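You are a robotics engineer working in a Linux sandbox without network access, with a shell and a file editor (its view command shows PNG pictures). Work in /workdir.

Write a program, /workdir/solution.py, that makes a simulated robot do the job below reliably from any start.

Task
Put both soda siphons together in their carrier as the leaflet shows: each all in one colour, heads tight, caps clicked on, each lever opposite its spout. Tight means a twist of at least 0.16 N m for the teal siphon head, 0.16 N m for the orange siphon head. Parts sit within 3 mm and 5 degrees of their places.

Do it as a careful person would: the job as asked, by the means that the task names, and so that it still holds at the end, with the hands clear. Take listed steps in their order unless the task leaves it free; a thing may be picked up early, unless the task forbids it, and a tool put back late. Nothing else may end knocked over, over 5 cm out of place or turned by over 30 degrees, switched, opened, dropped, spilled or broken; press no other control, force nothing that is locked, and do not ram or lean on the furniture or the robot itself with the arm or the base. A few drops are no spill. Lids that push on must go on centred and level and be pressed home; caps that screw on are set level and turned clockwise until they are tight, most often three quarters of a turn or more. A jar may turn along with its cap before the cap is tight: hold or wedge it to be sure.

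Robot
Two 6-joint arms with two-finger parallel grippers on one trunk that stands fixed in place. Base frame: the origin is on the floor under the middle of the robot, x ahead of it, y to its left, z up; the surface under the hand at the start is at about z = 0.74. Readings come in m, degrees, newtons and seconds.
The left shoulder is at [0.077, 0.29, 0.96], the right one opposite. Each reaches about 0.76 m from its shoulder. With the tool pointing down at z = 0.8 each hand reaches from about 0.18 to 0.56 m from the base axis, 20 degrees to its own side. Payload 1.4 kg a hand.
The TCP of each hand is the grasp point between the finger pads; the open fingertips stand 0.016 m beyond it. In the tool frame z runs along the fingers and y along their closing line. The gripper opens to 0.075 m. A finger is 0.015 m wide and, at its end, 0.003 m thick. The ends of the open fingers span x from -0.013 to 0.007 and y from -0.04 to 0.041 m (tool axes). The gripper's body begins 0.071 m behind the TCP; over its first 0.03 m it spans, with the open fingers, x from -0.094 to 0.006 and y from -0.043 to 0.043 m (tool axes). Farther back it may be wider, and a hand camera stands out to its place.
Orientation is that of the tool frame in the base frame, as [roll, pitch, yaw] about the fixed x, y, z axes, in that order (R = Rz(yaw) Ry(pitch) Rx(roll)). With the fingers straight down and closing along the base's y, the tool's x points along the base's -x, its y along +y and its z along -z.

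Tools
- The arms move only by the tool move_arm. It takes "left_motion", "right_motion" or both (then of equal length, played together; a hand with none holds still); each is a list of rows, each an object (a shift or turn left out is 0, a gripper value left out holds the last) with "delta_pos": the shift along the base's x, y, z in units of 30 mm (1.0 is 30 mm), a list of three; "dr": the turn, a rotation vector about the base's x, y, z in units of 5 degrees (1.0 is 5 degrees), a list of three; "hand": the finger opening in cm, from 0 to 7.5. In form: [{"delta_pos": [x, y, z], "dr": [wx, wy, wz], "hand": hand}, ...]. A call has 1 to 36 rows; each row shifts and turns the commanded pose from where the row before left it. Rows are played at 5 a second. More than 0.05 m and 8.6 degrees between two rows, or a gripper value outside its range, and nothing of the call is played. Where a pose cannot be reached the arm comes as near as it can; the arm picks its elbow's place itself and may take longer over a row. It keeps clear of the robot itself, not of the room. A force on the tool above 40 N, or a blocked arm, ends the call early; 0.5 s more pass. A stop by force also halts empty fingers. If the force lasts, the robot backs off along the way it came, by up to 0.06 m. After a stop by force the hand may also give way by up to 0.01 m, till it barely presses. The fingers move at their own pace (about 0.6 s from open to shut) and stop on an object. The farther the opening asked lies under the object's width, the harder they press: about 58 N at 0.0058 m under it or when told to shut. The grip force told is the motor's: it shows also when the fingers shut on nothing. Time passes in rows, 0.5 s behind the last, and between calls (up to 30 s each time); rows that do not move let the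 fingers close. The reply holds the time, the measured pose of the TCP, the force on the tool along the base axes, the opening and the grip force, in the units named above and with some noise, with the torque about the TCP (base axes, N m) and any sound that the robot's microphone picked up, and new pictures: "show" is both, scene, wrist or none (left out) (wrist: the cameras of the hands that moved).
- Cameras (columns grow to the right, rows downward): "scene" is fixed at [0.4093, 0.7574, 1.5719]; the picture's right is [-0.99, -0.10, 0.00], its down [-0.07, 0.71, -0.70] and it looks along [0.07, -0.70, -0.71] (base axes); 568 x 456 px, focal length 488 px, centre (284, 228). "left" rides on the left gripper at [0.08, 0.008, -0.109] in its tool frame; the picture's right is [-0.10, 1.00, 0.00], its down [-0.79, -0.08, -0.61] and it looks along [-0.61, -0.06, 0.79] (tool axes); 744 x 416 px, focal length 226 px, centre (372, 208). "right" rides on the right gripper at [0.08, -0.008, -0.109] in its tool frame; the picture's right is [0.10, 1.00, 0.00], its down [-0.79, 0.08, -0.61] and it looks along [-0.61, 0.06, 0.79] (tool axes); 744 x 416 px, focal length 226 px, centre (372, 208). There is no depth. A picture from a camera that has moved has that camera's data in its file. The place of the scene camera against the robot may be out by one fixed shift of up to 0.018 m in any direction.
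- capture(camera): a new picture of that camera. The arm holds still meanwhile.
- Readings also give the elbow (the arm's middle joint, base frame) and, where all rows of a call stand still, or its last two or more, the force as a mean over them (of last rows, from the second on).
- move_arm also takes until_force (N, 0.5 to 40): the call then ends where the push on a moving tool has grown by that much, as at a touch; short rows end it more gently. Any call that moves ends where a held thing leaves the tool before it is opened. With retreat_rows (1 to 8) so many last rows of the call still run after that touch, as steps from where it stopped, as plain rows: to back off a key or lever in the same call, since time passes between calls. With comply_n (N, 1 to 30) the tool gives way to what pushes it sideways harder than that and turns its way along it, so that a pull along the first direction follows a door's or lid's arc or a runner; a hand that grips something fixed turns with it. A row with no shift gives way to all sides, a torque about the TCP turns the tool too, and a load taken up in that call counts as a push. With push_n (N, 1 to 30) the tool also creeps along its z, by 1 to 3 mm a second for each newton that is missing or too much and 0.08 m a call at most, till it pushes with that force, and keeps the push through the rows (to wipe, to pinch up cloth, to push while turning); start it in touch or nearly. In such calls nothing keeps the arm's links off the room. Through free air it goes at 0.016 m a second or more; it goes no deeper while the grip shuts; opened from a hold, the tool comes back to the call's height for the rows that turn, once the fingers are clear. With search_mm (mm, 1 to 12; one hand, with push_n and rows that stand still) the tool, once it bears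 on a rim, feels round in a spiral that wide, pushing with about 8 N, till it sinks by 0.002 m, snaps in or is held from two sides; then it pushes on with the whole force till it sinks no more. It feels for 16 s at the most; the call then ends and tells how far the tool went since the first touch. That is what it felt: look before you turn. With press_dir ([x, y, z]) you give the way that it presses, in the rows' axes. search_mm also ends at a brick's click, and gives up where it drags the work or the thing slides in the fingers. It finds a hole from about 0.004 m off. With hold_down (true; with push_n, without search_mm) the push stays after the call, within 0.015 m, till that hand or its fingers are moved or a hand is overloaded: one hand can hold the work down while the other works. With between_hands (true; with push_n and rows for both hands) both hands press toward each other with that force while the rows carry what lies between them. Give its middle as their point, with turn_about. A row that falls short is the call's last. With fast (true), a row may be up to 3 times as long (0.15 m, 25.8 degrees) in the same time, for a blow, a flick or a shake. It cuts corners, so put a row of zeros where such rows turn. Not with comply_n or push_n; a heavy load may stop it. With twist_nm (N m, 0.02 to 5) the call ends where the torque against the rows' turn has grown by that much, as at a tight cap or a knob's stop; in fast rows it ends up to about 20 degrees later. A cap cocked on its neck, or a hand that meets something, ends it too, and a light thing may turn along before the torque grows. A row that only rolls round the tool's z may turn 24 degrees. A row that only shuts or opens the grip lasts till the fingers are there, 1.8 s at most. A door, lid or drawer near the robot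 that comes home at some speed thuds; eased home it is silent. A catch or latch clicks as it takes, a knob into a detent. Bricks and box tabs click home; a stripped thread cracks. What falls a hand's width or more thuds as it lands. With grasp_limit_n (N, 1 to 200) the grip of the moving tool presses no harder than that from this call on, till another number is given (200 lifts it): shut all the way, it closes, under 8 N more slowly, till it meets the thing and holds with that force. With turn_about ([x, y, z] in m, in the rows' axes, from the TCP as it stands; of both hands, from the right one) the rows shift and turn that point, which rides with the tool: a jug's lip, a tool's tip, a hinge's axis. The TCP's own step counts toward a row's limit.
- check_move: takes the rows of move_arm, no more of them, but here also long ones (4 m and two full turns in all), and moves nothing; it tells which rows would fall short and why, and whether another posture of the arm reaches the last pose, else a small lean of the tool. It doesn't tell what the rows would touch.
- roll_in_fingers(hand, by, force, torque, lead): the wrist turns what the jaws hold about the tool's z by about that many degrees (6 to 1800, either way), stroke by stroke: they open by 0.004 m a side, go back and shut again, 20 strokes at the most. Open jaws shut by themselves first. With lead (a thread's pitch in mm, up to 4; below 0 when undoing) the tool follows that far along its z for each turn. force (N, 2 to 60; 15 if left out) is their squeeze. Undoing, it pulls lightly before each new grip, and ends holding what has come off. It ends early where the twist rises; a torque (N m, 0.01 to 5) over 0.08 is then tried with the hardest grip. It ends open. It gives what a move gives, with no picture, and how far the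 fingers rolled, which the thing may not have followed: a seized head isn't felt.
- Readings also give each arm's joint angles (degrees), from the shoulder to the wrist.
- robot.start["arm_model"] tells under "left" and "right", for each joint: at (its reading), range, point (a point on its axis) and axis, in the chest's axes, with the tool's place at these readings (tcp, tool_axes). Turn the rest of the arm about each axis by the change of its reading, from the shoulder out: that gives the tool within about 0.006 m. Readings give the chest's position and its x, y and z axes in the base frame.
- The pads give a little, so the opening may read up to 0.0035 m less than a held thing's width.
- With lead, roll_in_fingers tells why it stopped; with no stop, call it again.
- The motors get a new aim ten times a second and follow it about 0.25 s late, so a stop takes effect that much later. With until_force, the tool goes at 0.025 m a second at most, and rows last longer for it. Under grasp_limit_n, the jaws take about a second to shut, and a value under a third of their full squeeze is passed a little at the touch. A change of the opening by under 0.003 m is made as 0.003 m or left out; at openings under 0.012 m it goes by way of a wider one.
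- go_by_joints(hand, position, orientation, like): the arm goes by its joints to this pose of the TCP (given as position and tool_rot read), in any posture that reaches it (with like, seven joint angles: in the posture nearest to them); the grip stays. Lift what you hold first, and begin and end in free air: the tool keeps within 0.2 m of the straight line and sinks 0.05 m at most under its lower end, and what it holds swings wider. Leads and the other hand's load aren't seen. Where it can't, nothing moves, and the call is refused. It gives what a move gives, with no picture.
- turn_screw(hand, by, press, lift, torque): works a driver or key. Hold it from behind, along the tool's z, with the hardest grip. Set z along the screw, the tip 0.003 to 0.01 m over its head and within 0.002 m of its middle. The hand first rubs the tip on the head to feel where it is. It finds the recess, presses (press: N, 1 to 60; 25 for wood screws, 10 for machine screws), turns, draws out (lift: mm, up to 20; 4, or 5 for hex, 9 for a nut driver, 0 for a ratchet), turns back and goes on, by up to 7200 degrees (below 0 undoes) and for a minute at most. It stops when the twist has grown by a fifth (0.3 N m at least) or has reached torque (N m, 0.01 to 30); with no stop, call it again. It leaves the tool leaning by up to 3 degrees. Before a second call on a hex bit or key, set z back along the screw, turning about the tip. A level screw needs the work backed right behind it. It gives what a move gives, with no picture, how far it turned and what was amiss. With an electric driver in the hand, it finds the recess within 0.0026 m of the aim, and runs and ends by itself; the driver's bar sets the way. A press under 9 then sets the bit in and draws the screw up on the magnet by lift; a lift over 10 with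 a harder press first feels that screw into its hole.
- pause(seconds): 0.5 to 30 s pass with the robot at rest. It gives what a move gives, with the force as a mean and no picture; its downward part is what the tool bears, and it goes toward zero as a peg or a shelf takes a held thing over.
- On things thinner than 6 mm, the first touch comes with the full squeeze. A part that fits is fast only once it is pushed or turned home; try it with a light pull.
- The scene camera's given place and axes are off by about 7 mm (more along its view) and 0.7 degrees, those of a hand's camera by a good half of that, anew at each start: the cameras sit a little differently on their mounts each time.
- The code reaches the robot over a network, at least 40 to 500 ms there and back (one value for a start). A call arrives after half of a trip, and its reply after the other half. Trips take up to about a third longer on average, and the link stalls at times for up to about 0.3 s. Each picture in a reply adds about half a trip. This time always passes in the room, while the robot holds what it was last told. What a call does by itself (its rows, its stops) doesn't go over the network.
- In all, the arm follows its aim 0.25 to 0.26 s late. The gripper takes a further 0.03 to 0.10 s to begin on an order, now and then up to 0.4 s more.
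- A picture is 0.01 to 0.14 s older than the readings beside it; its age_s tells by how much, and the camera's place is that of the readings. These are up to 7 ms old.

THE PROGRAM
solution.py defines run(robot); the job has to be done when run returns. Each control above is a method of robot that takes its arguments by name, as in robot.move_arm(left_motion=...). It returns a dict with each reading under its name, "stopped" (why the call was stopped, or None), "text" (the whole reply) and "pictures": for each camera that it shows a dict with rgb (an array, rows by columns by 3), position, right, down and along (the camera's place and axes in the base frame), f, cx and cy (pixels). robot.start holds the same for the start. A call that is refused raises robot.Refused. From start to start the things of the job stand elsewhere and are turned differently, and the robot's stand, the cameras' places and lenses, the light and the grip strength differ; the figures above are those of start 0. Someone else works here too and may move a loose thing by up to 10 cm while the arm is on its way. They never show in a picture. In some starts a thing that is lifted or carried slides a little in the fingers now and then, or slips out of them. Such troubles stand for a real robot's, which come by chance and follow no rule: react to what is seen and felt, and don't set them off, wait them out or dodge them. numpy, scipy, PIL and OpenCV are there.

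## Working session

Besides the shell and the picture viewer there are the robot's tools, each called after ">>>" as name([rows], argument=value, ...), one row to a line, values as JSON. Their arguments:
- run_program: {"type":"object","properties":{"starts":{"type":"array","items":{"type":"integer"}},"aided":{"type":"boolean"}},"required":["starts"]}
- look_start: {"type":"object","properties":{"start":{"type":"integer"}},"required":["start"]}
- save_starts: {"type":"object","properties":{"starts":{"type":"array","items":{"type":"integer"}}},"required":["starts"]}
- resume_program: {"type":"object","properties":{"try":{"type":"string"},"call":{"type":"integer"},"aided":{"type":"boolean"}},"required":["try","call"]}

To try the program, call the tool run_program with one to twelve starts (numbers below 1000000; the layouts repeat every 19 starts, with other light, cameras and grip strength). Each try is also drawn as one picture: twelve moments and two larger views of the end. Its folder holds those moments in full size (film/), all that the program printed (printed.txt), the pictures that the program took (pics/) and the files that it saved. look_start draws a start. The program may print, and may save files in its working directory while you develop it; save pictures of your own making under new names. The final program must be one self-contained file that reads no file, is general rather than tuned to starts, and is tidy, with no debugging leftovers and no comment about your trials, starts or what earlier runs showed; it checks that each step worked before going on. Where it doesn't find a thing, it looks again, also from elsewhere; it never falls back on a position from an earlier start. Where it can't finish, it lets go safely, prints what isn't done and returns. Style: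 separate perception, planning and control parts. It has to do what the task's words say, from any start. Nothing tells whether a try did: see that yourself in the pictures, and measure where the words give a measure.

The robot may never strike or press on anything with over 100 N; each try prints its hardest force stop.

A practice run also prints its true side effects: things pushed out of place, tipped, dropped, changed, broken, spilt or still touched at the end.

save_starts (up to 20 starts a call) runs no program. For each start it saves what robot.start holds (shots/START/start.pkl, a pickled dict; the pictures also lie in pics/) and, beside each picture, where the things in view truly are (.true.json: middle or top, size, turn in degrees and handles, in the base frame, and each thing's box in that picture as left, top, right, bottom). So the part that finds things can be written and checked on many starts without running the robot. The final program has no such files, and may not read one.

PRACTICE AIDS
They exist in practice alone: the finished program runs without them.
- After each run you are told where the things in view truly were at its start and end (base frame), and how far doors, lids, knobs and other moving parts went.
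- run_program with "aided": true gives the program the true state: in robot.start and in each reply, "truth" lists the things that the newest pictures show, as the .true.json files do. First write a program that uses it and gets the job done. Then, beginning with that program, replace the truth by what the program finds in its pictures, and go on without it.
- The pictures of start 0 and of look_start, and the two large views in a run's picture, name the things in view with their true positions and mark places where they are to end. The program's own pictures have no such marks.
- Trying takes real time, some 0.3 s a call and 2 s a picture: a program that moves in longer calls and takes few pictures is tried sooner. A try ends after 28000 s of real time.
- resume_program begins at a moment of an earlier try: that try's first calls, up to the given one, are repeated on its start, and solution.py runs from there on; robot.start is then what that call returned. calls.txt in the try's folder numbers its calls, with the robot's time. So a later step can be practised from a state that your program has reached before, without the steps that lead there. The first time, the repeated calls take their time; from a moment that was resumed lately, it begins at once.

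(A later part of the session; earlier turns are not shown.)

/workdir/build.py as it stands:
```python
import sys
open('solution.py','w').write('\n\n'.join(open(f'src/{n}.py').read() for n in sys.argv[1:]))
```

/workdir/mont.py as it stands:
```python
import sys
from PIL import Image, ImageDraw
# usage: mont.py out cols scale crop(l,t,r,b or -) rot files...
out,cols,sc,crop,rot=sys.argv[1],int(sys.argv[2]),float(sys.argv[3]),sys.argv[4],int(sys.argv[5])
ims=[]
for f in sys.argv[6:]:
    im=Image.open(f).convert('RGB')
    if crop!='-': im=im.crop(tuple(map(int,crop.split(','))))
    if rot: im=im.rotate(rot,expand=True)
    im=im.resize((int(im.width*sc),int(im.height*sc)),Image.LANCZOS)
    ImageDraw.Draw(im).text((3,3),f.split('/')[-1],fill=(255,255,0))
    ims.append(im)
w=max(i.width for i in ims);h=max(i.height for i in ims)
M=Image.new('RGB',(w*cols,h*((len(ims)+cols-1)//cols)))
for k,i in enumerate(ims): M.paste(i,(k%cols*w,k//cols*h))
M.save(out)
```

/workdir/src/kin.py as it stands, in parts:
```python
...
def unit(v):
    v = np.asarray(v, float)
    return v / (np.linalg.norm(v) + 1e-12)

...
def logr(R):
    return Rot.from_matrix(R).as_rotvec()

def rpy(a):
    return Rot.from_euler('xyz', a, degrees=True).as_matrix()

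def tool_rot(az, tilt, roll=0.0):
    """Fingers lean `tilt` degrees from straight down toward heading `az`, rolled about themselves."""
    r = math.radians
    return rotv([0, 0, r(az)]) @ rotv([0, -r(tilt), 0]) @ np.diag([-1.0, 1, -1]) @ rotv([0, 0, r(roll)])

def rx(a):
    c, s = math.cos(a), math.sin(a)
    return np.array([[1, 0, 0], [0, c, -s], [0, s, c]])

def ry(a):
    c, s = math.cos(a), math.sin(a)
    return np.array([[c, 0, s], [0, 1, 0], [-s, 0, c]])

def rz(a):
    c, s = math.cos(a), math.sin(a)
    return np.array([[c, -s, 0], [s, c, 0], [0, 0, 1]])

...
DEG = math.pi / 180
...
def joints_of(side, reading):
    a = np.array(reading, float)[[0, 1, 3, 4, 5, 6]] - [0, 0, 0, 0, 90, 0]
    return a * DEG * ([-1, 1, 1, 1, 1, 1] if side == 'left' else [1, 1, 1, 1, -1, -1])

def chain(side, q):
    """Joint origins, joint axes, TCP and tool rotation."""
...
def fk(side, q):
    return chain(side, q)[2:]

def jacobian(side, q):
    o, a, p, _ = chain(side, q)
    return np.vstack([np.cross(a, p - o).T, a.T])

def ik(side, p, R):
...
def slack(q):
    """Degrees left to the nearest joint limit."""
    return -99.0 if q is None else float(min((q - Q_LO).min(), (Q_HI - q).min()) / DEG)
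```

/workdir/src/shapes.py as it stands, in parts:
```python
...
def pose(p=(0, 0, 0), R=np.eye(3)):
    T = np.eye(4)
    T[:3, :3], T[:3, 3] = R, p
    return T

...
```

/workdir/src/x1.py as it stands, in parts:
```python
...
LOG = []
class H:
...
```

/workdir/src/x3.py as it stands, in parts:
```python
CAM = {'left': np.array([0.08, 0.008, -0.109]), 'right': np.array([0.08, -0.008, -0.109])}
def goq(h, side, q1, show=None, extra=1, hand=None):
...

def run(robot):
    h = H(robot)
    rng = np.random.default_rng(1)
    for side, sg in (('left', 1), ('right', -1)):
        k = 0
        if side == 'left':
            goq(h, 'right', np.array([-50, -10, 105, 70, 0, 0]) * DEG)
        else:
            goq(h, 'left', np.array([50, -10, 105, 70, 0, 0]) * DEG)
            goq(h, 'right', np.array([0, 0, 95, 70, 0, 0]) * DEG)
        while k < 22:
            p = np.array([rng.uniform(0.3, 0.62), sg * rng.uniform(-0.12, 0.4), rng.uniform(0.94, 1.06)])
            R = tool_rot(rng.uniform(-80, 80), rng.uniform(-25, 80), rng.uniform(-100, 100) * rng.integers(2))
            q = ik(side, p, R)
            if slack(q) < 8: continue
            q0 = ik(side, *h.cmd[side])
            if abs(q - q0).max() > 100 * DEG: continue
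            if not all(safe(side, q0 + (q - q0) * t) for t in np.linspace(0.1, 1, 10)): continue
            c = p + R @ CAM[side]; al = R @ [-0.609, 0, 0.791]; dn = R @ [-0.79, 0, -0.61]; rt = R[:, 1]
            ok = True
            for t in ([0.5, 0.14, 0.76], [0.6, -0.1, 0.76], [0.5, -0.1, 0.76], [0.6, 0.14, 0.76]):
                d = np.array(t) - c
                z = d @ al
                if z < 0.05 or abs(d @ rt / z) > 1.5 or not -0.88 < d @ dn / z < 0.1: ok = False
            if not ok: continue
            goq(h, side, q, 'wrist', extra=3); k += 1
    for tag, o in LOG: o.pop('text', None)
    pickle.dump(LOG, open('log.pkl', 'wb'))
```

```bash
cd /workdir; cat > a7.py <<'E'
exec(open('dev.py').read())
from scipy.optimize import least_squares
D=pickle.load(open('cal.pkl','rb'))
MASS=[(1,2,1.3),(2,3,1.0),(3,4,0.4)]
def grav(side,q):
    o,a,p,R=chain(side,q)
    coms=[((o[1]+o[2])/2,1.3,1),((o[2]+o[3])/2,1.0,2),((o[3]+o[4])/2,0.45,3),(o[4]+R@[0,0,0.02],0.35,4),(o[4]+R@[0.005,0,0.08],0.6,5)]
    return np.array([sum(a[j]@np.cross(c-o[j],[0,0,-9.81*m]) for c,m,k in coms if k>=j) for j in range(6)])
def prep(side,S):
    for s in S:
        p,R=np.array(s['p']),rpy(s['rot'])
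        s['tool']=pose(p,R); s['g']=grav(side,s['q']); s['J']=jacobian(side,s['q'])
        s['y']=np.r_[(s['T'][:3,3]-s['told'][:3,3])*1000,logr(s['T'][:3,:3]@s['told'][:3,:3].T)/DEG]
def col(v,w,at,c):  # twist about point at -> camera
    return np.r_[(np.array(v,float)+np.cross(w,c-at))*1000,np.array(w)/DEG]
def feats(side,s,names):
    c=s['told'][:3,3];p=s['tool'][:3,3];R=s['tool'][:3,:3];J=s['J'];o,a,_,_=chain(side,s['q']);F=[];sg=[];nm=[];Z=np.zeros(3);I=np.eye(3)
    def add(f,sig,n):F.append(f);sg.append(sig);nm.append(n)
    Jc=[col(J[:3,j],J[3:,j],p,c) for j in range(6)]
    if 'mount' in names:
        for k in range(3): add(col(R[:,k]/1000,Z,c,c),5,f'mt{k}')
        for k in range(3): add(col(Z,R[:,k]*DEG,c,c),0.6,f'mr{k}')
    if 'off' in names:
        for j in range(6): add(Jc[j]*DEG,3,f'q{j}')
    if 'grav' in names:
        for j in range(1,6): add(Jc[j]*DEG*s['g'][j],1,f'g{j}')
    if 'sgn' in names:
        for j in range(1,6): add(Jc[j]*DEG*np.tanh(s['g'][j]/0.05),1,f's{j}')
    if 'lag' in names:
        for j in range(6): add(Jc[j]*DEG*np.tanh((s['qc'][j]-s['q'][j])/DEG/0.2),1,f'l{j}')
    if 'gain' in names:
        for j in range(6): add(Jc[j]*DEG*(s['q'][j]-[0,.3,1.6,1,0,0][j]),2,f'k{j}')
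    if 'base' in names:
        for k in range(3): add(col(I[k]/1000,Z,c,c),10,f'bt{k}')
        for k in range(3): add(col(Z,I[k]*DEG,o[0],c),2,f'br{k}')
    if 'wrot' in names:
        for k in range(3): add(col(Z,I[k]*DEG,p,c),3,f'wr{k}')
    if 'trot' in names:
        for k in range(3): add(col(Z,R[:,k]*DEG,p,c),3,f'tr{k}')
    if 'jrot' in names:
        for j in range(6): add(col(Z,a[j]*DEG,p,c),3,f'jr{j}')
    if 'wt' in names:
        for k in range(3): add(col(I[k]/1000,Z,c,c),10,f'bt{k}')
    return np.array(F).T,np.array(sg),nm
W=np.array([1,1,1,4,4,4.])/0.7
def fit(side,S,names,show=False):
    A=[feats(side,s,names) for s in S];sg,nm=A[0][1:];F=np.array([a[0] for a in A]);y=np.array([s['y'] for s in S])
    def solve(idx):
        M=(F[idx]*W[None,:,None]).reshape(-1,len(sg));return np.linalg.solve(M.T@M+np.diag(1/sg**2),M.T@(y[idx]*W).ravel())
    x=solve(np.arange(len(S)));r=y-F@x
    loo=np.array([y[i]-F[i]@solve(np.delete(np.arange(len(S)),i)) for i in range(len(S))])
    print(names,'rms',r.std(0),'loo',loo.std(0))
    if show: print('   ',' '.join(f'{n}={v:.2f}' for n,v in zip(nm,x)))
    return r
if __name__=='__main__':
  for (st,side),S in D.items():
    prep(side,S);print(st,side)
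    for names in (['mount','off'],['mount','off','grav'],['mount','off','grav','base'],['mount','off','grav','gain'],['mount','off','grav','lag'],['mount','off','grav','sgn'],['mount','off','grav','jrot'],['mount','off','grav','wrot','trot']):
        fit(side,S,names,names==['mount','off','grav'])
E
python3 a7.py
```

```text
0 left
['mount', 'off'] rms [1.46 1.51 2.66 0.34 0.19 0.2 ] loo [1.69 1.72 2.89 0.37 0.2  0.21]
['mount', 'off', 'grav'] rms [1.4  1.52 1.7  0.3  0.27 0.25] loo [1.57 1.73 1.97 0.34 0.32 0.27]
    mt0=-5.53 mt1=-0.41 mt2=-3.74 mr0=-0.22 mr1=-0.49 mr2=0.16 q0=-0.49 q1=1.77 q2=-7.68 q3=2.57 q4=1.60 q5=-2.24 g1=-0.05 g2=1.27 g3=-1.07 g4=-1.39 g5=0.26
['mount', 'off', 'grav', 'base'] rms [0.76 0.73 0.67 0.11 0.15 0.15] loo [0.99 0.93 0.82 0.13 0.18 0.17]
['mount', 'off', 'grav', 'gain'] rms [1.16 1.29 1.57 0.31 0.28 0.3 ] loo [1.43 1.59 1.88 0.36 0.35 0.34]
['mount', 'off', 'grav', 'lag'] rms [1.31 1.31 1.62 0.28 0.28 0.22] loo [1.52 1.55 2.03 0.34 0.33 0.25]
['mount', 'off', 'grav', 'sgn'] rms [1.41 1.52 1.69 0.3  0.26 0.25] loo [1.58 1.77 1.98 0.35 0.32 0.28]
['mount', 'off', 'grav', 'jrot'] rms [1.33 1.5  1.53 0.26 0.19 0.23] loo [1.53 1.73 1.94 0.3  0.24 0.25]
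['mount', 'off', 'grav', 'wrot', 'trot'] rms [1.27 1.38 1.63 0.28 0.21 0.26] loo [1.44 1.56 1.98 0.33 0.28 0.3 ]
0 right
['mount', 'off'] rms [2.33 2.59 3.03 0.28 0.38 0.2 ] loo [2.65 2.82 3.19 0.31 0.42 0.22]
['mount', 'off', 'grav'] rms [2.3  2.65 1.07 0.3  0.35 0.17] loo [2.74 2.93 1.29 0.34 0.41 0.18]
    mt0=-7.96 mt1=-3.54 mt2=-4.66 mr0=-0.21 mr1=0.18 mr2=-0.01 q0=1.57 q1=-3.41 q2=6.75 q3=-3.86 q4=-2.28 q5=-0.01 g1=0.19 g2=-0.65 g3=-0.09 g4=0.44 g5=0.27
['mount', 'off', 'grav', 'base'] rms [1.51 1.33 0.67 0.13 0.25 0.15] loo [2.09 1.67 0.9  0.16 0.37 0.17]
['mount', 'off', 'grav', 'gain'] rms [2.1  1.97 1.   0.25 0.4  0.28] loo [2.77 2.31 1.14 0.29 0.48 0.32]
['mount', 'off', 'grav', 'lag'] rms [2.13 2.57 1.01 0.27 0.38 0.19] loo [2.56 2.95 1.34 0.32 0.47 0.21]
['mount', 'off', 'grav', 'sgn'] rms [2.26 2.66 1.03 0.31 0.34 0.17] loo [2.7  2.94 1.26 0.38 0.41 0.17]
['mount', 'off', 'grav', 'jrot'] rms [2.19 2.5  0.84 0.22 0.28 0.17] loo [2.8  2.92 1.1  0.25 0.36 0.18]
['mount', 'off', 'grav', 'wrot', 'trot'] rms [2.15 2.32 1.22 0.17 0.29 0.16] loo [2.78 2.62 1.61 0.22 0.37 0.23]
19 left
['mount', 'off'] rms [1.05 1.46 2.36 0.34 0.16 0.2 ] loo [1.22 1.68 2.56 0.36 0.17 0.21]
['mount', 'off', 'grav'] rms [1.03 1.44 1.42 0.3  0.24 0.24] loo [1.15 1.67 1.69 0.34 0.29 0.26]
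    mt0=-0.45 mt1=0.11 mt2=-0.70 mr0=-0.58 mr1=-0.36 mr2=0.04 q0=-0.49 q1=1.57 q2=-6.68 q3=2.42 q4=1.53 q5=-2.50 g1=-0.05 g2=1.13 g3=-0.93 g4=-0.97 g5=0.34
['mount', 'off', 'grav', 'base'] rms [0.52 0.64 0.47 0.09 0.1  0.14] loo [0.69 0.81 0.59 0.11 0.11 0.16]
['mount', 'off', 'grav', 'gain'] rms [0.9  1.28 1.33 0.31 0.25 0.27] loo [1.09 1.57 1.63 0.36 0.32 0.31]
['mount', 'off', 'grav', 'lag'] rms [0.94 1.32 1.34 0.28 0.25 0.21] loo [1.12 1.6  1.69 0.34 0.31 0.25]
['mount', 'off', 'grav', 'sgn'] rms [1.05 1.44 1.42 0.3  0.24 0.24] loo [1.17 1.7  1.7  0.36 0.29 0.27]
['mount', 'off', 'grav', 'jrot'] rms [1.06 1.4  1.31 0.26 0.17 0.22] loo [1.2  1.61 1.68 0.3  0.22 0.24]
['mount', 'off', 'grav', 'wrot', 'trot'] rms [0.99 1.33 1.41 0.24 0.21 0.24] loo [1.11 1.5  1.74 0.29 0.27 0.27]
19 right
['mount', 'off'] rms [1.53 2.17 2.57 0.19 0.17 0.15] loo [1.7  2.36 2.8  0.21 0.18 0.16]
['mount', 'off', 'grav'] rms [1.57 2.21 1.2  0.2  0.27 0.15] loo [1.77 2.43 1.4  0.24 0.32 0.18]
    mt0=-1.98 mt1=0.24 mt2=-3.84 mr0=-0.03 mr1=-0.08 mr2=0.29 q0=1.22 q1=-2.31 q2=6.57 q3=-3.35 q4=-2.11 q5=0.96 g1=0.11 g2=-0.82 g3=0.36 g4=0.30 g5=0.72
['mount', 'off', 'grav', 'base'] rms [0.68 0.65 0.56 0.1  0.09 0.14] loo [0.83 0.77 0.7  0.12 0.11 0.16]
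['mount', 'off', 'grav', 'gain'] rms [1.18 1.33 1.03 0.16 0.3  0.27] loo [1.39 1.53 1.24 0.18 0.37 0.32]
['mount', 'off', 'grav', 'lag'] rms [1.53 2.09 1.22 0.19 0.28 0.15] loo [1.79 2.4  1.58 0.23 0.34 0.18]
['mount', 'off', 'grav', 'sgn'] rms [1.51 2.23 1.16 0.21 0.26 0.16] loo [1.7  2.45 1.37 0.25 0.3  0.18]
['mount', 'off', 'grav', 'jrot'] rms [1.31 2.15 0.92 0.2  0.21 0.16] loo [1.51 2.44 1.16 0.23 0.24 0.17]
['mount', 'off', 'grav', 'wrot', 'trot'] rms [1.19 1.89 1.26 0.16 0.2  0.16] loo [1.4  2.08 1.54 0.21 0.24 0.23]
```

```bash
cd /workdir; python3 - <<'E'
s=open('a7.py').read()
s=s.replace("    if 'wt' in names:","""    q=s['q'];Zr=rz(q[0]);Fr=[I,Zr,Zr@ry(q[1]),Zr@ry(q[1]+q[2]),Zr@ry(q[1]+q[2]+q[3]),Zr@ry(q[1]+q[2]+q[3]-math.pi)@rx(q[4]),R]
    if 'geot' in names:
        for j in range(1,6):
            for k in range(3): add(col(Fr[j][:,k]/1000,Z,c,c),3,f't{j}{"xyz"[k]}')
    if 'geor' in names:
        for j in range(1,6):
            for k in range(3): add(col(Z,Fr[j][:,k]*DEG,o[j],c),0.7,f'r{j}{"xyz"[k]}')
    if 'tt' in names:
        for k in range(3): add(col(R[:,k]/1000,Z,c,c),5,f'tt{k}')
    if 'wt' in names:""")
a=s.index("    for names in (")
s=s[:a]+"""    B=['mount','off','base']
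    for names in (B,B+['geot'],B+['geor'],B+['geot','geor'],B+['trot'],B+['trot','gain'],B+['trot','grav'],B+['trot','lag'],B+['trot','grav','geot','geor','gain']):
        fit(side,S,names,names in (B,B+['trot','grav']))
"""
open('a7.py','w').write(s)
E
python3 a7.py
```

```text
0 left
['mount', 'off', 'base'] rms [0.72 0.74 0.73 0.13 0.16 0.17] loo [0.92 0.9  0.86 0.15 0.17 0.18]
    mt0=-3.38 mt1=0.41 mt2=-7.07 mr0=-0.14 mr1=-0.40 mr2=0.09 q0=-0.07 q1=0.75 q2=0.18 q3=2.34 q4=1.07 q5=-2.35 bt0=9.36 bt1=-3.99 bt2=-4.95 br0=0.19 br1=-1.07 br2=-0.16
['mount', 'off', 'base', 'geot'] rms [0.7  0.72 0.71 0.13 0.16 0.17] loo [0.97 0.97 0.93 0.15 0.18 0.19]
['mount', 'off', 'base', 'geor'] rms [0.69 0.72 0.67 0.13 0.16 0.15] loo [0.91 0.97 0.82 0.17 0.18 0.21]
['mount', 'off', 'base', 'geot', 'geor'] rms [0.67 0.72 0.66 0.13 0.16 0.16] loo [0.98 1.06 0.88 0.17 0.18 0.22]
['mount', 'off', 'base', 'trot'] rms [0.72 0.74 0.73 0.13 0.16 0.17] loo [0.92 0.9  0.86 0.15 0.17 0.18]
['mount', 'off', 'base', 'trot', 'gain'] rms [0.74 0.73 0.68 0.11 0.16 0.14] loo [0.99 0.94 0.82 0.14 0.19 0.16]
['mount', 'off', 'base', 'trot', 'grav'] rms [0.76 0.73 0.67 0.11 0.15 0.15] loo [0.99 0.93 0.82 0.13 0.18 0.17]
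    mt0=-3.56 mt1=1.51 mt2=-6.29 mr0=-0.03 mr1=-0.23 mr2=0.01 q0=-0.07 q1=0.54 q2=-0.18 q3=2.46 q4=1.01 q5=-1.12 g1=0.04 g2=0.07 g3=0.20 g4=0.94 g5=0.08 bt0=9.95 bt1=-4.18 bt2=-4.99 br0=0.12 br1=-1.32 br2=-0.14 tr0=-0.14 tr1=-0.19 tr2=1.34
['mount', 'off', 'base', 'trot', 'lag'] rms [0.66 0.52 0.71 0.1  0.15 0.11] loo [0.85 0.65 0.89 0.12 0.17 0.13]
['mount', 'off', 'base', 'trot', 'grav', 'geot', 'geor', 'gain'] rms [0.64 0.7  0.64 0.11 0.15 0.13] loo [0.96 1.04 0.9  0.16 0.2  0.19]
0 right
['mount', 'off', 'base'] rms [1.66 1.41 0.76 0.14 0.3  0.15] loo [2.13 1.73 0.87 0.17 0.34 0.17]
    mt0=-8.74 mt1=-4.45 mt2=-0.10 mr0=-0.05 mr1=0.21 mr2=0.00 q0=0.13 q1=-0.08 q2=-0.12 q3=-1.90 q4=-1.61 q5=0.90 bt0=-11.54 bt1=2.94 bt2=-3.17 br0=-0.11 br1=-0.38 br2=0.38
['mount', 'off', 'base', 'geot'] rms [1.36 1.3  0.65 0.13 0.3  0.15] loo [2.25 1.69 0.87 0.16 0.33 0.17]
['mount', 'off', 'base', 'geor'] rms [1.63 1.3  0.69 0.16 0.29 0.17] loo [2.21 1.74 0.84 0.2  0.33 0.21]
['mount', 'off', 'base', 'geot', 'geor'] rms [1.34 1.21 0.66 0.14 0.29 0.15] loo [2.24 1.77 0.9  0.18 0.33 0.19]
['mount', 'off', 'base', 'trot'] rms [1.66 1.41 0.77 0.14 0.3  0.15] loo [2.13 1.73 0.88 0.17 0.34 0.17]
['mount', 'off', 'base', 'trot', 'gain'] rms [1.53 1.34 0.72 0.13 0.24 0.14] loo [2.2  1.69 0.96 0.17 0.36 0.17]
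['mount', 'off', 'base', 'trot', 'grav'] rms [1.51 1.33 0.67 0.13 0.25 0.15] loo [2.09 1.67 0.9  0.16 0.37 0.17]
    mt0=-8.00 mt1=-4.24 mt2=0.40 mr0=0.13 mr1=-0.15 mr2=0.05 q0=0.20 q1=-0.99 q2=-1.94 q3=-1.53 q4=-1.67 q5=0.47 g1=0.11 g2=0.37 g3=-0.31 g4=0.39 g5=-0.14 bt0=-10.14 bt1=3.09 bt2=-4.51 br0=-0.03 br1=-0.60 br2=0.36 tr0=-0.28 tr1=0.37 tr2=-0.41
['mount', 'off', 'base', 'trot', 'lag'] rms [1.6  1.28 0.77 0.15 0.29 0.11] loo [2.11 1.65 0.99 0.18 0.36 0.13]
['mount', 'off', 'base', 'trot', 'grav', 'geot', 'geor', 'gain'] rms [1.22 1.18 0.61 0.14 0.26 0.15] loo [2.25 1.75 1.   0.2  0.42 0.24]
19 left
['mount', 'off', 'base'] rms [0.47 0.66 0.52 0.13 0.11 0.17] loo [0.6  0.8  0.62 0.15 0.12 0.19]
    mt0=1.34 mt1=1.15 mt2=-4.00 mr0=-0.48 mr1=-0.22 mr2=0.05 q0=-0.24 q1=0.71 q2=0.00 q3=2.50 q4=1.05 q5=-2.53 bt0=8.30 bt1=-3.85 bt2=-6.17 br0=0.16 br1=-1.08 br2=0.01
['mount', 'off', 'base', 'geot'] rms [0.41 0.66 0.51 0.12 0.11 0.17] loo [0.57 0.87 0.7  0.14 0.12 0.19]
['mount', 'off', 'base', 'geor'] rms [0.4  0.61 0.48 0.13 0.11 0.14] loo [0.55 0.82 0.59 0.17 0.13 0.19]
['mount', 'off', 'base', 'geot', 'geor'] rms [0.33 0.62 0.5  0.13 0.11 0.14] loo [0.52 0.92 0.71 0.17 0.13 0.2 ]
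['mount', 'off', 'base', 'trot'] rms [0.47 0.66 0.52 0.13 0.11 0.17] loo [0.6  0.8  0.62 0.15 0.12 0.19]
['mount', 'off', 'base', 'trot', 'gain'] rms [0.43 0.64 0.5  0.09 0.11 0.13] loo [0.58 0.82 0.6  0.11 0.13 0.16]
['mount', 'off', 'base', 'trot', 'grav'] rms [0.52 0.64 0.47 0.09 0.1  0.14] loo [0.69 0.81 0.59 0.11 0.11 0.16]
    mt0=1.05 mt1=2.54 mt2=-2.94 mr0=-0.11 mr1=-0.04 mr2=-0.01 q0=-0.25 q1=0.61 q2=-0.47 q3=2.61 q4=0.97 q5=-1.68 g1=0.03 g2=0.09 g3=0.21 g4=1.32 g5=0.07 bt0=8.79 bt1=-4.00 bt2=-5.89 br0=0.06 br1=-1.39 br2=0.04 tr0=-0.43 tr1=-0.23 tr2=0.94
['mount', 'off', 'base', 'trot', 'lag'] rms [0.4  0.55 0.49 0.1  0.1  0.11] loo [0.57 0.69 0.63 0.12 0.11 0.12]
['mount', 'off', 'base', 'trot', 'grav', 'geot', 'geor', 'gain'] rms [0.31 0.59 0.46 0.09 0.1  0.12] loo [0.49 0.89 0.67 0.13 0.13 0.17]
19 right
['mount', 'off', 'base'] rms [0.71 0.7  0.6  0.13 0.1  0.14] loo [0.86 0.81 0.7  0.14 0.11 0.15]
    mt0=-3.22 mt1=-0.90 mt2=0.75 mr0=0.06 mr1=0.00 mr2=-0.01 q0=0.28 q1=0.37 q2=-0.29 q3=-1.99 q4=-1.67 q5=1.13 bt0=-10.09 bt1=-0.32 bt2=-0.49 br0=-0.05 br1=-0.47 br2=0.34
['mount', 'off', 'base', 'geot'] rms [0.67 0.63 0.53 0.12 0.09 0.14] loo [0.93 0.79 0.72 0.14 0.1  0.15]
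['mount', 'off', 'base', 'geor'] rms [0.65 0.69 0.55 0.12 0.09 0.14] loo [0.82 0.88 0.7  0.15 0.1  0.16]
['mount', 'off', 'base', 'geot', 'geor'] rms [0.63 0.64 0.53 0.12 0.09 0.13] loo [0.87 0.89 0.73 0.14 0.1  0.16]
['mount', 'off', 'base', 'trot'] rms [0.71 0.7  0.6  0.13 0.1  0.14] loo [0.86 0.81 0.7  0.14 0.11 0.15]
['mount', 'off', 'base', 'trot', 'gain'] rms [0.68 0.68 0.57 0.11 0.09 0.14] loo [0.84 0.8  0.69 0.13 0.11 0.18]
['mount', 'off', 'base', 'trot', 'grav'] rms [0.68 0.65 0.56 0.1  0.09 0.14] loo [0.83 0.77 0.7  0.12 0.11 0.16]
    mt0=-3.03 mt1=-1.34 mt2=1.39 mr0=0.06 mr1=-0.05 mr2=0.02 q0=0.26 q1=0.13 q2=-1.29 q3=-1.91 q4=-1.57 q5=0.64 g1=0.04 g2=0.19 g3=0.13 g4=0.62 g5=0.24 bt0=-9.75 bt1=-0.34 bt2=-0.77 br0=-0.03 br1=-0.67 br2=0.35 tr0=-0.00 tr1=0.06 tr2=-0.52
['mount', 'off', 'base', 'trot', 'lag'] rms [0.7  0.63 0.59 0.12 0.09 0.1 ] loo [0.86 0.76 0.72 0.14 0.1  0.11]
['mount', 'off', 'base', 'trot', 'grav', 'geot', 'geor', 'gain'] rms [0.6  0.62 0.51 0.1  0.07 0.13] loo [0.86 0.89 0.76 0.15 0.1  0.18]
```

```bash
cd /workdir
sed -i "s/    print(side\[0\], np.round(q1 \/ DEG, 1), 'err'.*/    if out['stopped'] or extra: print(side, out['stopped'], extra)/" src/x3.py
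python3 - <<'E'
s=open('/workdir/src/x3.py').read()
a=s.index("def run(robot)")
open('/workdir/src/x3b.py','w').write(s[:a])
E
cat > src/x4.py <<'E'
def lookat(side, eye, at, rng):
    best = None
    for i in range(6000):
        R = tool_rot(rng.uniform(-100, 100), rng.uniform(-20, 120), rng.uniform(-115, 115))
        d = R.T @ unit(np.array(at) - eye)
        z = d @ [-0.609, 0, 0.791]
        if z < 0.3: continue
        u, v = d[1] / z, d @ [-0.79, 0, -0.61] / z
        q = ik(side, eye - R @ CAM[side], R)
        if slack(q) < 5: continue
        tcp = eye - R @ CAM[side]
        c = (abs(u) - 0.7) ** 2 + 3 * (v + 0.45) ** 2 + 0.1 * q[5] ** 2 + 30 * max(0, 0.17 - np.linalg.norm(tcp - at)) + 30 * max(0, 0.95 - tcp[2])
        if best is None or c < best[0]: best = (c, q)
    return best[1]

def run(robot):
    h = H(robot)
    rng = np.random.default_rng(1)
    goq(h, 'right', np.array([-50, -10, 105, 70, 0, 0]) * DEG)
    q = ik('left', np.array([0.55, 0.08, 1.0]), tool_rot(-25, 60))
    goq(h, 'left', q, 'wrist', extra=2)
    for g in (6, 4, 2, 0, 7.5):
        goq(h, 'left', q, 'wrist', extra=4, hand=g)
    LOG.append(('steps', {}))
    for k in list(range(0, 14)) + list(range(14, -14, -1)):
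        goq(h, 'left', q + k * 0.2 * DEG * np.array([0.5, 1, -1, 1, 1, 1]), extra=0)
    LOG.append(('mutual', {}))
    goq(h, 'left', np.array([20, -10, 105, 70, 0, 0]) * DEG)
    goq(h, 'right', np.array([0, 0, 95, 70, 0, 0]) * DEG)
    for p, R in (([0.45, -0.2, 1.0], tool_rot(20, 30)), ([0.4, -0.3, 1.0], tool_rot(30, 30, 60)), ([0.45, -0.2, 1.0], tool_rot(40, 40, -40))):
        goq(h, 'right', ik('right', np.array(p), R), 'wrist', extra=2)
    for g in (4, 0, 7.5):
        goq(h, 'right', ik('right', np.array(p), R), 'wrist', extra=4, hand=g)
    goq(h, 'right', lookat('right', np.array([0.42, -0.14, 1.0]), [0.42, 0.1, 1.02], rng))
    for R in (tool_rot(0, 0), tool_rot(0, 0, 90), tool_rot(0, 0, 40), tool_rot(0, 0, -40), tool_rot(0, 0, -90), tool_rot(-40, 50), tool_rot(-60, 80), tool_rot(0, 60)):
        q = ik('left', np.array([0.42, 0.1, 0.97]), R)
        if slack(q) < 1: print('skip'); continue
        goq(h, 'left', q, 'wrist', extra=2)
        o = robot.capture(camera='right'); LOG.append(('cap', o))
    for tag, o in LOG: o.pop('text', None)
    pickle.dump(LOG, open('log.pkl', 'wb'))
E
python3 build.py kin x1 x3b x4
```

```text
(no output)
```

>>> run_program(starts=[19])

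```text
start 19: the program ran to its end; ended at 96 s after 70 calls; force stops 0; side effects: none; picture: runs/005_start19/film.png
truly, at the start (base frame, m): teal siphon bottle middle [0.461, 0.403, 0.817], turned -59.0 degrees; rubber neck seal middle [0.484, 0.303, 0.747], turned 65.0 degrees; dip tube middle [0.479, -0.183, 0.819], turned -115.0 degrees; brass valve pin middle [0.449, 0.036, 0.756], turned 96.0 degrees; orange siphon bottle middle [0.564, 0.221, 0.817], turned 79.0 degrees; rubber neck seal middle [0.41, 0.047, 0.747], turned 91.0 degrees; dip tube middle [0.452, -0.241, 0.819], turned -115.0 degrees; brass valve pin middle [0.545, -0.345, 0.756], turned 4.0 degrees; teal siphon head middle [0.625, -0.257, 0.756], turned 91.0 degrees; teal lever cap middle [0.635, -0.171, 0.754], turned 176.0 degrees; orange siphon head middle [0.687, -0.354, 0.756], turned 22.0 degrees; orange lever cap middle [0.454, -0.34, 0.754], turned 94.0 degrees; siphon carrier middle [0.55, 0.02, 0.762], turned -90.0 degrees; tube stand middle [0.466, -0.212, 0.769], turned -115.0 degrees
truly, at the end (base frame, m): teal siphon bottle middle [0.461, 0.403, 0.817], turned -59.0 degrees; rubber neck seal middle [0.484, 0.303, 0.747], turned 65.0 degrees; dip tube middle [0.479, -0.183, 0.819], turned -115.0 degrees; brass valve pin middle [0.449, 0.036, 0.756], turned 96.0 degrees; orange siphon bottle middle [0.564, 0.221, 0.817], turned 79.0 degrees; rubber neck seal middle [0.41, 0.047, 0.747], turned 91.0 degrees; dip tube middle [0.452, -0.241, 0.819], turned -115.0 degrees; brass valve pin middle [0.545, -0.345, 0.756], turned 4.0 degrees; teal siphon head middle [0.625, -0.257, 0.756], turned 91.0 degrees; teal lever cap middle [0.635, -0.171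, 0.754], turned 176.0 degrees; orange siphon head middle [0.687, -0.354, 0.756], turned 22.0 degrees; orange lever cap middle [0.454, -0.34, 0.754], turned 94.0 degrees; siphon carrier middle [0.55, 0.02, 0.762], turned -90.0 degrees; tube stand middle [0.466, -0.212, 0.769], turned -115.0 degrees; soda siphon leaflet middle [0.845, -0.022, 0.873], turned -110.0 degrees
skip
skip
```

```bash
cd /workdir; cat > a8.py <<'E'
exec(open('dev.py').read())
L=pickle.load(open('runs/005_start19/log.pkl','rb'))
i=[k for k,(t,o) in enumerate(L) if t=='steps'][0]
q0=L[i-1][0][2]
for t,o in L[i-5:]:
    if t=='mutual':break
    if t=='steps':continue
    q=joints_of('left',o['left_joint angles']);J=jacobian('left',q)
    tau=J.T@np.r_[o['left_wrist_force'],o['left_wrist_torque']]
    print(((t[2]-q0)/DEG)[1].round(1),((q-q0)/DEG).round(1),((t[2]-q)/DEG).round(1),tau,(np.array(o['left_position'])-fk('left',q)[0])*1000)
E
python3 a8.py | sed 's/  */ /g'
```

```text
0.0 [ 0.4 -1.4 -0.3 0.8 0.5 0.6] [-0.4 1.4 0.3 -0.8 -0.5 -0.6] [ 0.3 -1.02 -0.36 0.02 0.12 0.05] [-0.07 0.04 0.12]
0.0 [ 0.4 -1.4 -0.3 0.6 0.5 0.6] [-0.4 1.4 0.3 -0.6 -0.5 -0.6] [ 0.32 -1.94 -1.79 -0.77 0.11 0.03] [-0.37 0.05 -0.44]
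0.0 [ 0.4 -1.4 -0.2 0.6 0.5 0.6] [-0.4 1.4 0.2 -0.6 -0.5 -0.6] [-0.36 -1.61 -1.19 -0.45 -0.06 0.09] [-0.25 -0.18 0.02]
0.0 [ 0.4 -1.4 -0.2 0.5 0.5 0.5] [-0.4 1.4 0.2 -0.5 -0.5 -0.5] [ 0.13 -1.12 -1.06 -0.44 0.07 0.05] [-0.33 -0.35 -0.3 ]
0.0 [ 0.4 -1.4 -0.2 0.5 0.2 0.5] [-0.4 1.4 0.2 -0.5 -0.2 -0.5] [ 0.13 -0.8 -0.19 0.07 0.09 0.03] [-0.17 0.05 -0.61]
0.0 [ 0.4 -1.3 -0.2 0.5 0.2 0.5] [-0.4 1.3 0.2 -0.5 -0.2 -0.5] [-0.24 -1.19 -0.42 -0.01 -0.08 0.07] [-0.26 0.09 0.19]
0.2 [ 0.3 -1. -0.2 0.5 0.3 0.5] [-0.2 1.2 0. -0.3 -0.1 -0.3] [ 0.12 -0.52 0.36 0.38 0.03 0.02] [ 0.06 0.68 -0.11]
0.4 [ 0.3 -0.8 -0.2 0.5 0.4 0.5] [-0.1 1.2 -0.2 -0.1 -0. -0.1] [-0.17 -0.19 0.96 0.74 -0.08 0.02] [-0.01 0.18 -0.41]
0.6 [ 0.4 -0.8 -0.2 0.5 0.4 0.5] [-0.1 1.4 -0.4 0.1 0.2 0.1] [-0.04 -1.01 -0.24 0.09 -0.02 0.02] [-0.29 -0.37 -0.61]
0.8 [ 0.4 -0.5 -0.2 0.5 0.4 0.6] [-0. 1.3 -0.6 0.3 0.4 0.2] [ 0.49 -0.5 0.49 0.48 0.14 -0.08] [ 0.02 0.49 -0.3 ]
1.0 [ 0.5 -0.1 -0.2 0.5 0.4 0.6] [-0. 1.1 -0.8 0.5 0.6 0.4] [-0. 0.19 1.34 0.9 -0.05 -0.06] [-0.23 -0.05 -0.4 ]
1.2 [ 0.5 0. -0.2 0.5 0.6 0.6] [ 0.1 1.2 -1. 0.7 0.6 0.6] [ 0.26 0.76 2.01 1.2 0.04 -0.04] [-0.03 0.35 0. ]
1.4 [ 0.6 0. -0.2 0.5 0.7 0.6] [ 0.1 1.4 -1.2 0.9 0.7 0.8] [ 0.1 0.22 1.8 1.19 -0.02 -0.08] [-0.12 -0.17 -0.2 ]
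1.6 [ 0.6 0.3 -0.2 0.5 1.2 0.9] [ 0.2 1.3 -1.4 1.1 0.4 0.7] [ 0.34 0.74 2.46 1.54 0.07 -0.08] [0.01 0.19 0.41]
1.8 [ 0.6 0.4 -0.4 0.6 1.2 1.2] [ 0.3 1.4 -1.4 1.2 0.6 0.6] [-0.32 0.54 2.37 1.52 -0.12 -0.03] [ 0.12 0.51 -0.37]
2.0 [ 0.7 1. -1.2 1.3 1.4 1.5] [ 0.3 1. -0.8 0.7 0.6 0.5] [ 0.18 -0.05 1.65 1.15 0.04 -0.09] [-0.06 -0.23 0.08]
2.2 [ 0.7 1. -1.2 1.5 1.4 1.5] [ 0.4 1.2 -1. 0.7 0.8 0.7] [-0.02 0.42 1.98 1.29 -0.03 -0.03] [0.26 0.05 0.22]
2.4 [ 0.7 1. -1.2 1.6 1.8 1.7] [ 0.5 1.4 -1.2 0.8 0.6 0.7] [-0.29 0.69 2.34 1.47 -0.13 -0.03] [0.23 0.21 0.43]
2.6 [ 0.8 1.2 -1.3 1.6 2.1 1.9] [ 0.5 1.4 -1.3 1. 0.5 0.7] [-0.15 0.8 2.47 1.54 -0.06 -0.08] [-0.07 -0.03 -0.42]
2.8 [ 0.9 1.4 -1.4 1.7 2.2 2.3] [ 0.5 1.4 -1.4 1.1 0.6 0.5] [-0.07 0.79 2.5 1.56 -0.07 -0.02] [0.18 0.41 0.15]
2.6 [ 0.9 1.5 -1.6 2. 2.4 2.3] [ 0.4 1.1 -1. 0.6 0.2 0.3] [-0.05 0.68 2.4 1.51 -0.02 -0.01] [0.2 0.25 0.71]
2.4 [ 0.9 1.5 -1.7 2.1 2.4 2.3] [ 0.3 0.9 -0.7 0.3 -0. 0.1] [-0.12 -0.1 0.94 0.72 -0.04 -0.07] [0.02 0.18 0.38]
2.2 [ 0.9 1.5 -1.7 2.1 2.3 2.3] [ 0.2 0.7 -0.5 0.1 -0.1 -0.1] [-0.29 0.42 1.47 0.93 -0.07 0. ] [0.13 0.35 0.48]
2.0 [ 0.9 1.5 -1.7 2.1 2.3 2.3] [ 0.1 0.5 -0.3 -0.1 -0.3 -0.3] [-0.52 -0.18 0.3 0.28 -0.16 0.07] [-0.07 -0.45 0.48]
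1.8 [ 0.8 1.4 -1.7 2.1 2.3 2.3] [ 0.1 0.4 -0.1 -0.3 -0.5 -0.5] [ 0.16 -0.43 0.16 0.23 0.1 -0.01] [-0.25 -0.3 -0.33]
1.6 [ 0.8 1.4 -1.7 2. 2.2 2.1] [-0. 0.2 0.1 -0.4 -0.6 -0.5] [-0.2 -0.27 -0.21 -0.03 0. 0.05] [-0.36 -0.06 -0.44]
1.4 [ 0.7 1.4 -1.7 2.1 2.2 1.9] [-0. -0. 0.3 -0.7 -0.8 -0.5] [ 0.82 -0.31 -0.57 -0.31 0.28 -0.04] [-0.09 -0.25 0.08]
1.2 [ 0.6 1.4 -1.7 2.1 1.9 1.6] [-0. -0.2 0.5 -0.9 -0.7 -0.4] [ 0.46 -0.56 -0.91 -0.49 0.19 0.02] [0.23 0.3 0.09]
1.0 [ 0.6 1.4 -1.7 2.1 1.8 1.5] [-0.1 -0.4 0.7 -1.1 -0.8 -0.5] [-0.46 -0.16 -0.98 -0.63 -0.1 0.07] [ 0.11 -0. 0.09]
0.8 [ 0.6 1.4 -1.5 1.6 1.3 1.3] [-0.2 -0.6 0.7 -0.8 -0.5 -0.5] [ 0.24 -0.28 -1.21 -0.75 0.1 0.01] [-0.21 -0.14 -0.19]
0.6 [ 0.6 1.4 -1.5 1.6 1.3 1.3] [-0.3 -0.8 0.9 -1. -0.7 -0.7] [ 0.58 -0.74 -1.79 -1.07 0.23 -0. ] [-0.31 -0.34 0.01]
0.4 [ 0.4 1.4 -1.5 1.6 1.2 0.9] [-0.2 -1. 1.1 -1.2 -0.8 -0.5] [ 0.37 -0.57 -1.8 -1.12 0.14 0.02] [-0.16 -0.23 -0.09]
0.2 [ 0.4 1.3 -0.9 1.3 0.5 0.7] [-0.3 -1.1 0.7 -1.1 -0.3 -0.5] [ 0.08 -0.54 -1.94 -1.21 0.07 0.05] [ 0.03 0.01 -0.26]
0.0 [ 0.3 1.3 -0.8 1.1 0.6 0.6] [-0.3 -1.3 0.8 -1.1 -0.6 -0.6] [ 0.81 0.27 -1.47 -1.06 0.25 0.05] [-0.42 -0.49 -0.44]
-0.2 [ 0.2 1.3 -0.2 0.5 0.5 0.1] [-0.3 -1.5 0.4 -0.7 -0.7 -0.3] [ 0.22 0.1 -1.49 -1.03 0.11 0.04] [ 0.05 0.05 -0.07]
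-0.4 [ 0.2 1.3 -0.2 0.4 0.1 0.1] [-0.4 -1.7 0.6 -0.8 -0.5 -0.5] [ 0.63 0.06 -1.4 -0.99 0.23 0.01] [-0.24 0.03 0.11]
-0.6 [ 0.1 1. -0. 0.1 -0.2 0. ] [-0.4 -1.6 0.6 -0.7 -0.4 -0.6] [ 0.7 0.2 -1.69 -1.18 0.27 -0.01] [-0.26 0.28 -0.47]
-0.8 [-0.1 0.9 0.1 0. -0.2 -0.4] [-0.3 -1.7 0.7 -0.8 -0.6 -0.4] [ 0.49 -0.08 -2.1 -1.41 0.23 -0.02] [ 0.01 -0.25 -0.14]
-1.0 [-0.2 0.8 0.1 0. -0.2 -0.6] [-0.3 -1.8 0.9 -1. -0.8 -0.4] [ 0.61 -0.32 -1.85 -1.19 0.24 -0.02] [-0.42 -0.46 0.36]
-1.2 [-0.4 0.3 0.7 -0.6 -0.4 -0.7] [-0.2 -1.5 0.5 -0.6 -0.8 -0.5] [ 0.38 0.08 -2.03 -1.4 0.16 0.02] [-0.03 0.15 -0.68]
-1.4 [-0.4 0.2 0.7 -0.6 -0.5 -0.7] [-0.3 -1.6 0.7 -0.8 -0.9 -0.7] [-0.2 -0.05 -1.76 -1.17 -0.03 0.05] [-0.25 -0.41 -0.09]
-1.6 [-0.5 0. 1. -0.8 -1. -1.2] [-0.3 -1.6 0.6 -0.8 -0.6 -0.4] [-0.05 -0.29 -2.38 -1.54 0.04 0.03] [ 0.02 0.12 -0.2 ]
-1.8 [-0.8 -0.3 1.1 -0.8 -1. -1.3] [-0.1 -1.5 0.7 -1. -0.8 -0.5] [ 0.33 0.17 -1.65 -1.15 0.16 0.01] [ 0.19 0.25 -0.04]
-2.0 [-0.8 -0.5 1.7 -1.5 -1.3 -1.4] [-0.2 -1.5 0.3 -0.5 -0.7 -0.6] [ 0.23 -0.09 -1.81 -1.18 0.14 0.02] [-0.17 0.48 -0.2 ]
-2.2 [-0.8 -0.6 1.7 -1.6 -1.4 -1.6] [-0.3 -1.6 0.5 -0.6 -0.8 -0.6] [ 0.52 -0.24 -1.84 -1.21 0.22 -0.01] [ 0. -0.2 0.47]
-2.4 [-0.8 -0.9 1.7 -1.6 -1.9 -1.8] [-0.4 -1.5 0.7 -0.8 -0.5 -0.6] [ 0.67 -0.28 -2.21 -1.42 0.27 -0. ] [-0.14 -0.33 -0.15]
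-2.6 [-1. -1.2 2.1 -1.8 -1.9 -2.2] [-0.3 -1.4 0.5 -0.8 -0.7 -0.4] [ 0.68 -0.02 -1.84 -1.22 0.29 -0.04] [-0.45 -0.39 -0.47]
```

```bash
cd /workdir; cat > src/x5.py <<'E'
def path(h, side, qs, tag):
    P = [h.cmd[side]] + [fk(side, q) for q in qs]
    rows = [dict(delta_pos=list((b[0] - a[0]) / 0.03), dr=list(logr(b[1] @ a[1].T) / DEG / 5)) for a, b in zip(P, P[1:])]
    out = h.r.move_arm(**{side + '_motion': rows})
    h.cmd[side] = P[-1]; h.last = out; LOG.append(((tag, side, qs), out))
    return joints_of(side, out[side + '_joint angles'])

def run(robot):
    h = H(robot)
    rng = np.random.default_rng(1)
    goq(h, 'right', np.array([-50, -10, 105, 70, 0, 0]) * DEG)
    q = ik('left', np.array([0.55, 0.08, 1.0]), tool_rot(-25, 60))
    goq(h, 'left', q, extra=2)
    db = np.array([0.4, 1.3, 1.1, 1.0, 0.7, 0.6]) * DEG
    sg = np.array([1, 1, -1, 1, 1, 1])
    for k in range(12):
        t = q + k * 0.1 * DEG
        path(h, 'left', [t - sg * db * 1.5, t - sg * db * 2.5, t - sg * db * 2.5, t - sg * db * 0.7, t + sg * db, t + sg * db, t + sg * db, t], 'runup')
    qm = path(h, 'left', [q, q], 'x')
    for A in (1.0, 1.3, 1.6, 1.9, 2.2, 2.5, 2.8):
        for s in (1, 1, 1, -1, -1, -1):
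            qm = path(h, 'left', [qm, qm + s * A * db * sg, qm], ('pulse', A * s))
    for tag, o in LOG: o.pop('text', None)
    pickle.dump(LOG, open('log.pkl', 'wb'))
E
python3 build.py kin x1 x3b x5; ls runs/005_start19/pics/*right.png
```

```text
runs/005_start19/pics/000_right.png
runs/005_start19/pics/062_right.png
runs/005_start19/pics/063_right.png
runs/005_start19/pics/065_right.png
runs/005_start19/pics/066_right.png
runs/005_start19/pics/068_right.png
runs/005_start19/pics/069_right.png
runs/005_start19/pics/073_right.png
runs/005_start19/pics/076_right.png
runs/005_start19/pics/078_right.png
runs/005_start19/pics/081_right.png
runs/005_start19/pics/083_right.png
runs/005_start19/pics/086_right.png
```

>>> run_program(starts=[19])

```text
start 19: the program ran to its end; ended at 86 s after 57 calls; force stops 0; side effects: none; picture: runs/006_start19/film.png
truly, at the start (base frame, m): teal siphon bottle middle [0.461, 0.403, 0.817], turned -59.0 degrees; rubber neck seal middle [0.484, 0.303, 0.747], turned 65.0 degrees; dip tube middle [0.479, -0.183, 0.819], turned -115.0 degrees; brass valve pin middle [0.449, 0.036, 0.756], turned 96.0 degrees; orange siphon bottle middle [0.564, 0.221, 0.817], turned 79.0 degrees; rubber neck seal middle [0.41, 0.047, 0.747], turned 91.0 degrees; dip tube middle [0.452, -0.241, 0.819], turned -115.0 degrees; brass valve pin middle [0.545, -0.345, 0.756], turned 4.0 degrees; teal siphon head middle [0.625, -0.257, 0.756], turned 91.0 degrees; teal lever cap middle [0.635, -0.171, 0.754], turned 176.0 degrees; orange siphon head middle [0.687, -0.354, 0.756], turned 22.0 degrees; orange lever cap middle [0.454, -0.34, 0.754], turned 94.0 degrees; siphon carrier middle [0.55, 0.02, 0.762], turned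 -90.0 degrees; tube stand middle [0.466, -0.212, 0.769], turned -115.0 degrees
truly, at the end (base frame, m): teal siphon bottle middle [0.461, 0.403, 0.817], turned -59.0 degrees; rubber neck seal middle [0.484, 0.303, 0.747], turned 65.0 degrees; dip tube middle [0.479, -0.183, 0.819], turned -115.0 degrees; brass valve pin middle [0.449, 0.036, 0.756], turned 96.0 degrees; orange siphon bottle middle [0.564, 0.221, 0.817], turned 79.0 degrees; rubber neck seal middle [0.41, 0.047, 0.747], turned 91.0 degrees; dip tube middle [0.452, -0.241, 0.819], turned -115.0 degrees; brass valve pin middle [0.545, -0.345, 0.756], turned 4.0 degrees; teal siphon head middle [0.625, -0.257, 0.756], turned 91.0 degrees; teal lever cap middle [0.635, -0.171, 0.754], turned 176.0 degrees; orange siphon head middle [0.687, -0.354, 0.756], turned 22.0 degrees; orange lever cap middle [0.454, -0.34, 0.754], turned 94.0 degrees; siphon carrier middle [0.55, 0.02, 0.762], turned -90.0 degrees; tube stand middle [0.466, -0.212, 0.769], turned -115.0 degrees; soda siphon leaflet middle [0.845, -0.022, 0.873], turned -110.0 degrees
```

```bash
cd /workdir; cat > a9.py <<'E'
exec(open('dev.py').read())
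L=pickle.load(open('runs/006_start19/log.pkl','rb'))
prev=None;sg=np.array([1,1,-1,1,1,1]);rows={}
for t,o in L[1:]:
    q=joints_of('left',o['left_joint angles'])
    if t[0]=='runup': print(((q-t[2][-1])/DEG).round(1),((np.array(o['left_position'])-fk('left',t[2][-1])[0])*1000).round(1))
    if t[0][0]=='pulse': rows.setdefault(abs(t[0][1]),[]).append((q-prev)/DEG*sg*np.sign(t[0][1]))
    prev=q
for A,r in rows.items():
    print(A,' | '.join(' '.join(f'{x:.1f}' for x in c) for c in np.array(r).T))
E
python3 a9.py; P=runs/005_start19/pics; python3 mont.py v/a.png 2 1 - 180 $P/0{73,76,78,81,83,86}_right.png
```

```text
[ 0.   0.2 -0.5  0.3  0.   0. ] [ 1.2 -0.5  0.6]
[ 0.  -0.1  0.3 -0.1 -0.3  0. ] [-0.7 -0.3 -1. ]
[-0.2  0.   0.1 -0.1 -0.1  0.2] [-0.8 -1.7 -0.7]
[-0.2 -0.1  0.5 -0.4  0.1  0.2] [-1.3 -1.  -1.2]
[ 0.1 -0.2  0.5 -0.4 -0.1  0.2] [-0.9  0.9 -0.8]
[ 0.  -0.3  0.7 -0.4 -0.2  0.1] [-1.6  0.6 -1.4]
[ 0.   0.   0.3 -0.5 -0.2  0.1] [ 0.1 -0.1 -0.4]
[-0.1  0.  -0.2  0.1  0.   0.1] [ 0.1 -1.   1.3]
[-0.1  0.   0.4 -0.4  0.1 -0.1] [-0.4  0.2 -2.4]
[-0.1 -0.2  0.5 -0.2 -0.1  0.1] [-1.6  0.1 -1.1]
[ 0.   0.1  0.3 -0.2 -0.1  0.2] [-0.5 -0.1 -1.8]
[ 0.1  0.2 -0.  -0.1 -0.3  0. ] [ 0.4  0.3 -1.8]
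1.0 0.1 0.0 -0.1 -0.0 -0.0 -0.1 | 0.1 0.0 0.0 -0.0 -0.0 -0.0 | -0.1 -0.0 -0.0 0.1 0.0 0.0 | 0.0 0.1 0.0 -0.0 -0.0 -0.0 | 0.1 0.0 0.0 -0.0 -0.0 -0.0 | 0.0 0.0 0.0 -0.0 -0.0 -0.0
1.3 -0.1 0.0 0.0 -0.0 -0.1 0.1 | 0.1 0.0 0.0 -0.0 0.1 -0.0 | -0.0 -0.0 -0.0 0.3 0.2 0.6 | 0.0 0.0 0.0 -0.0 0.1 0.3 | 0.0 0.1 0.0 0.1 0.1 -0.0 | 0.0 0.0 0.1 0.1 -0.0 0.1
1.6 0.0 -0.1 0.1 -0.0 0.1 -0.1 | 0.1 0.3 0.0 -0.0 -0.0 -0.0 | -0.0 0.3 -0.0 0.5 0.3 0.5 | 0.0 0.2 0.0 0.3 0.2 0.3 | 0.1 0.1 0.1 -0.0 -0.0 0.1 | 0.1 0.1 0.2 0.1 0.1 0.1
1.9 -0.1 0.0 -0.1 0.1 -0.0 -0.1 | 0.4 0.1 0.1 -0.0 0.1 -0.0 | 0.4 0.1 0.1 0.7 0.8 0.7 | 0.2 0.2 0.2 0.3 0.3 0.3 | 0.3 0.3 0.2 -0.0 0.2 0.1 | 0.2 0.1 0.2 0.3 0.2 0.3
2.2 0.0 0.1 0.0 -0.0 -0.0 -0.0 | 0.7 0.5 0.3 0.4 0.2 0.2 | 0.8 0.3 0.5 1.4 1.0 1.1 | 0.5 0.3 0.7 0.5 0.5 0.6 | 0.3 0.2 0.4 0.2 0.3 0.3 | 0.3 0.2 0.3 0.3 0.1 0.4
2.5 0.1 0.1 0.0 0.2 0.2 0.1 | 0.8 0.9 0.9 0.5 0.2 0.2 | 0.8 0.6 0.8 1.2 0.7 1.1 | 0.4 0.4 0.5 0.6 0.3 0.6 | 0.2 0.2 0.3 0.2 0.2 0.1 | 0.2 0.3 0.3 0.4 0.3 0.3
2.8 0.0 0.0 0.1 0.1 0.1 -0.0 | 1.1 1.0 1.2 0.6 0.7 0.8 | 0.9 0.8 1.2 1.1 1.4 1.0 | 0.7 0.4 0.7 0.8 0.5 0.5 | 0.4 0.6 0.5 0.3 0.3 0.4 | 0.4 0.5 0.3 0.5 0.5 0.5
```

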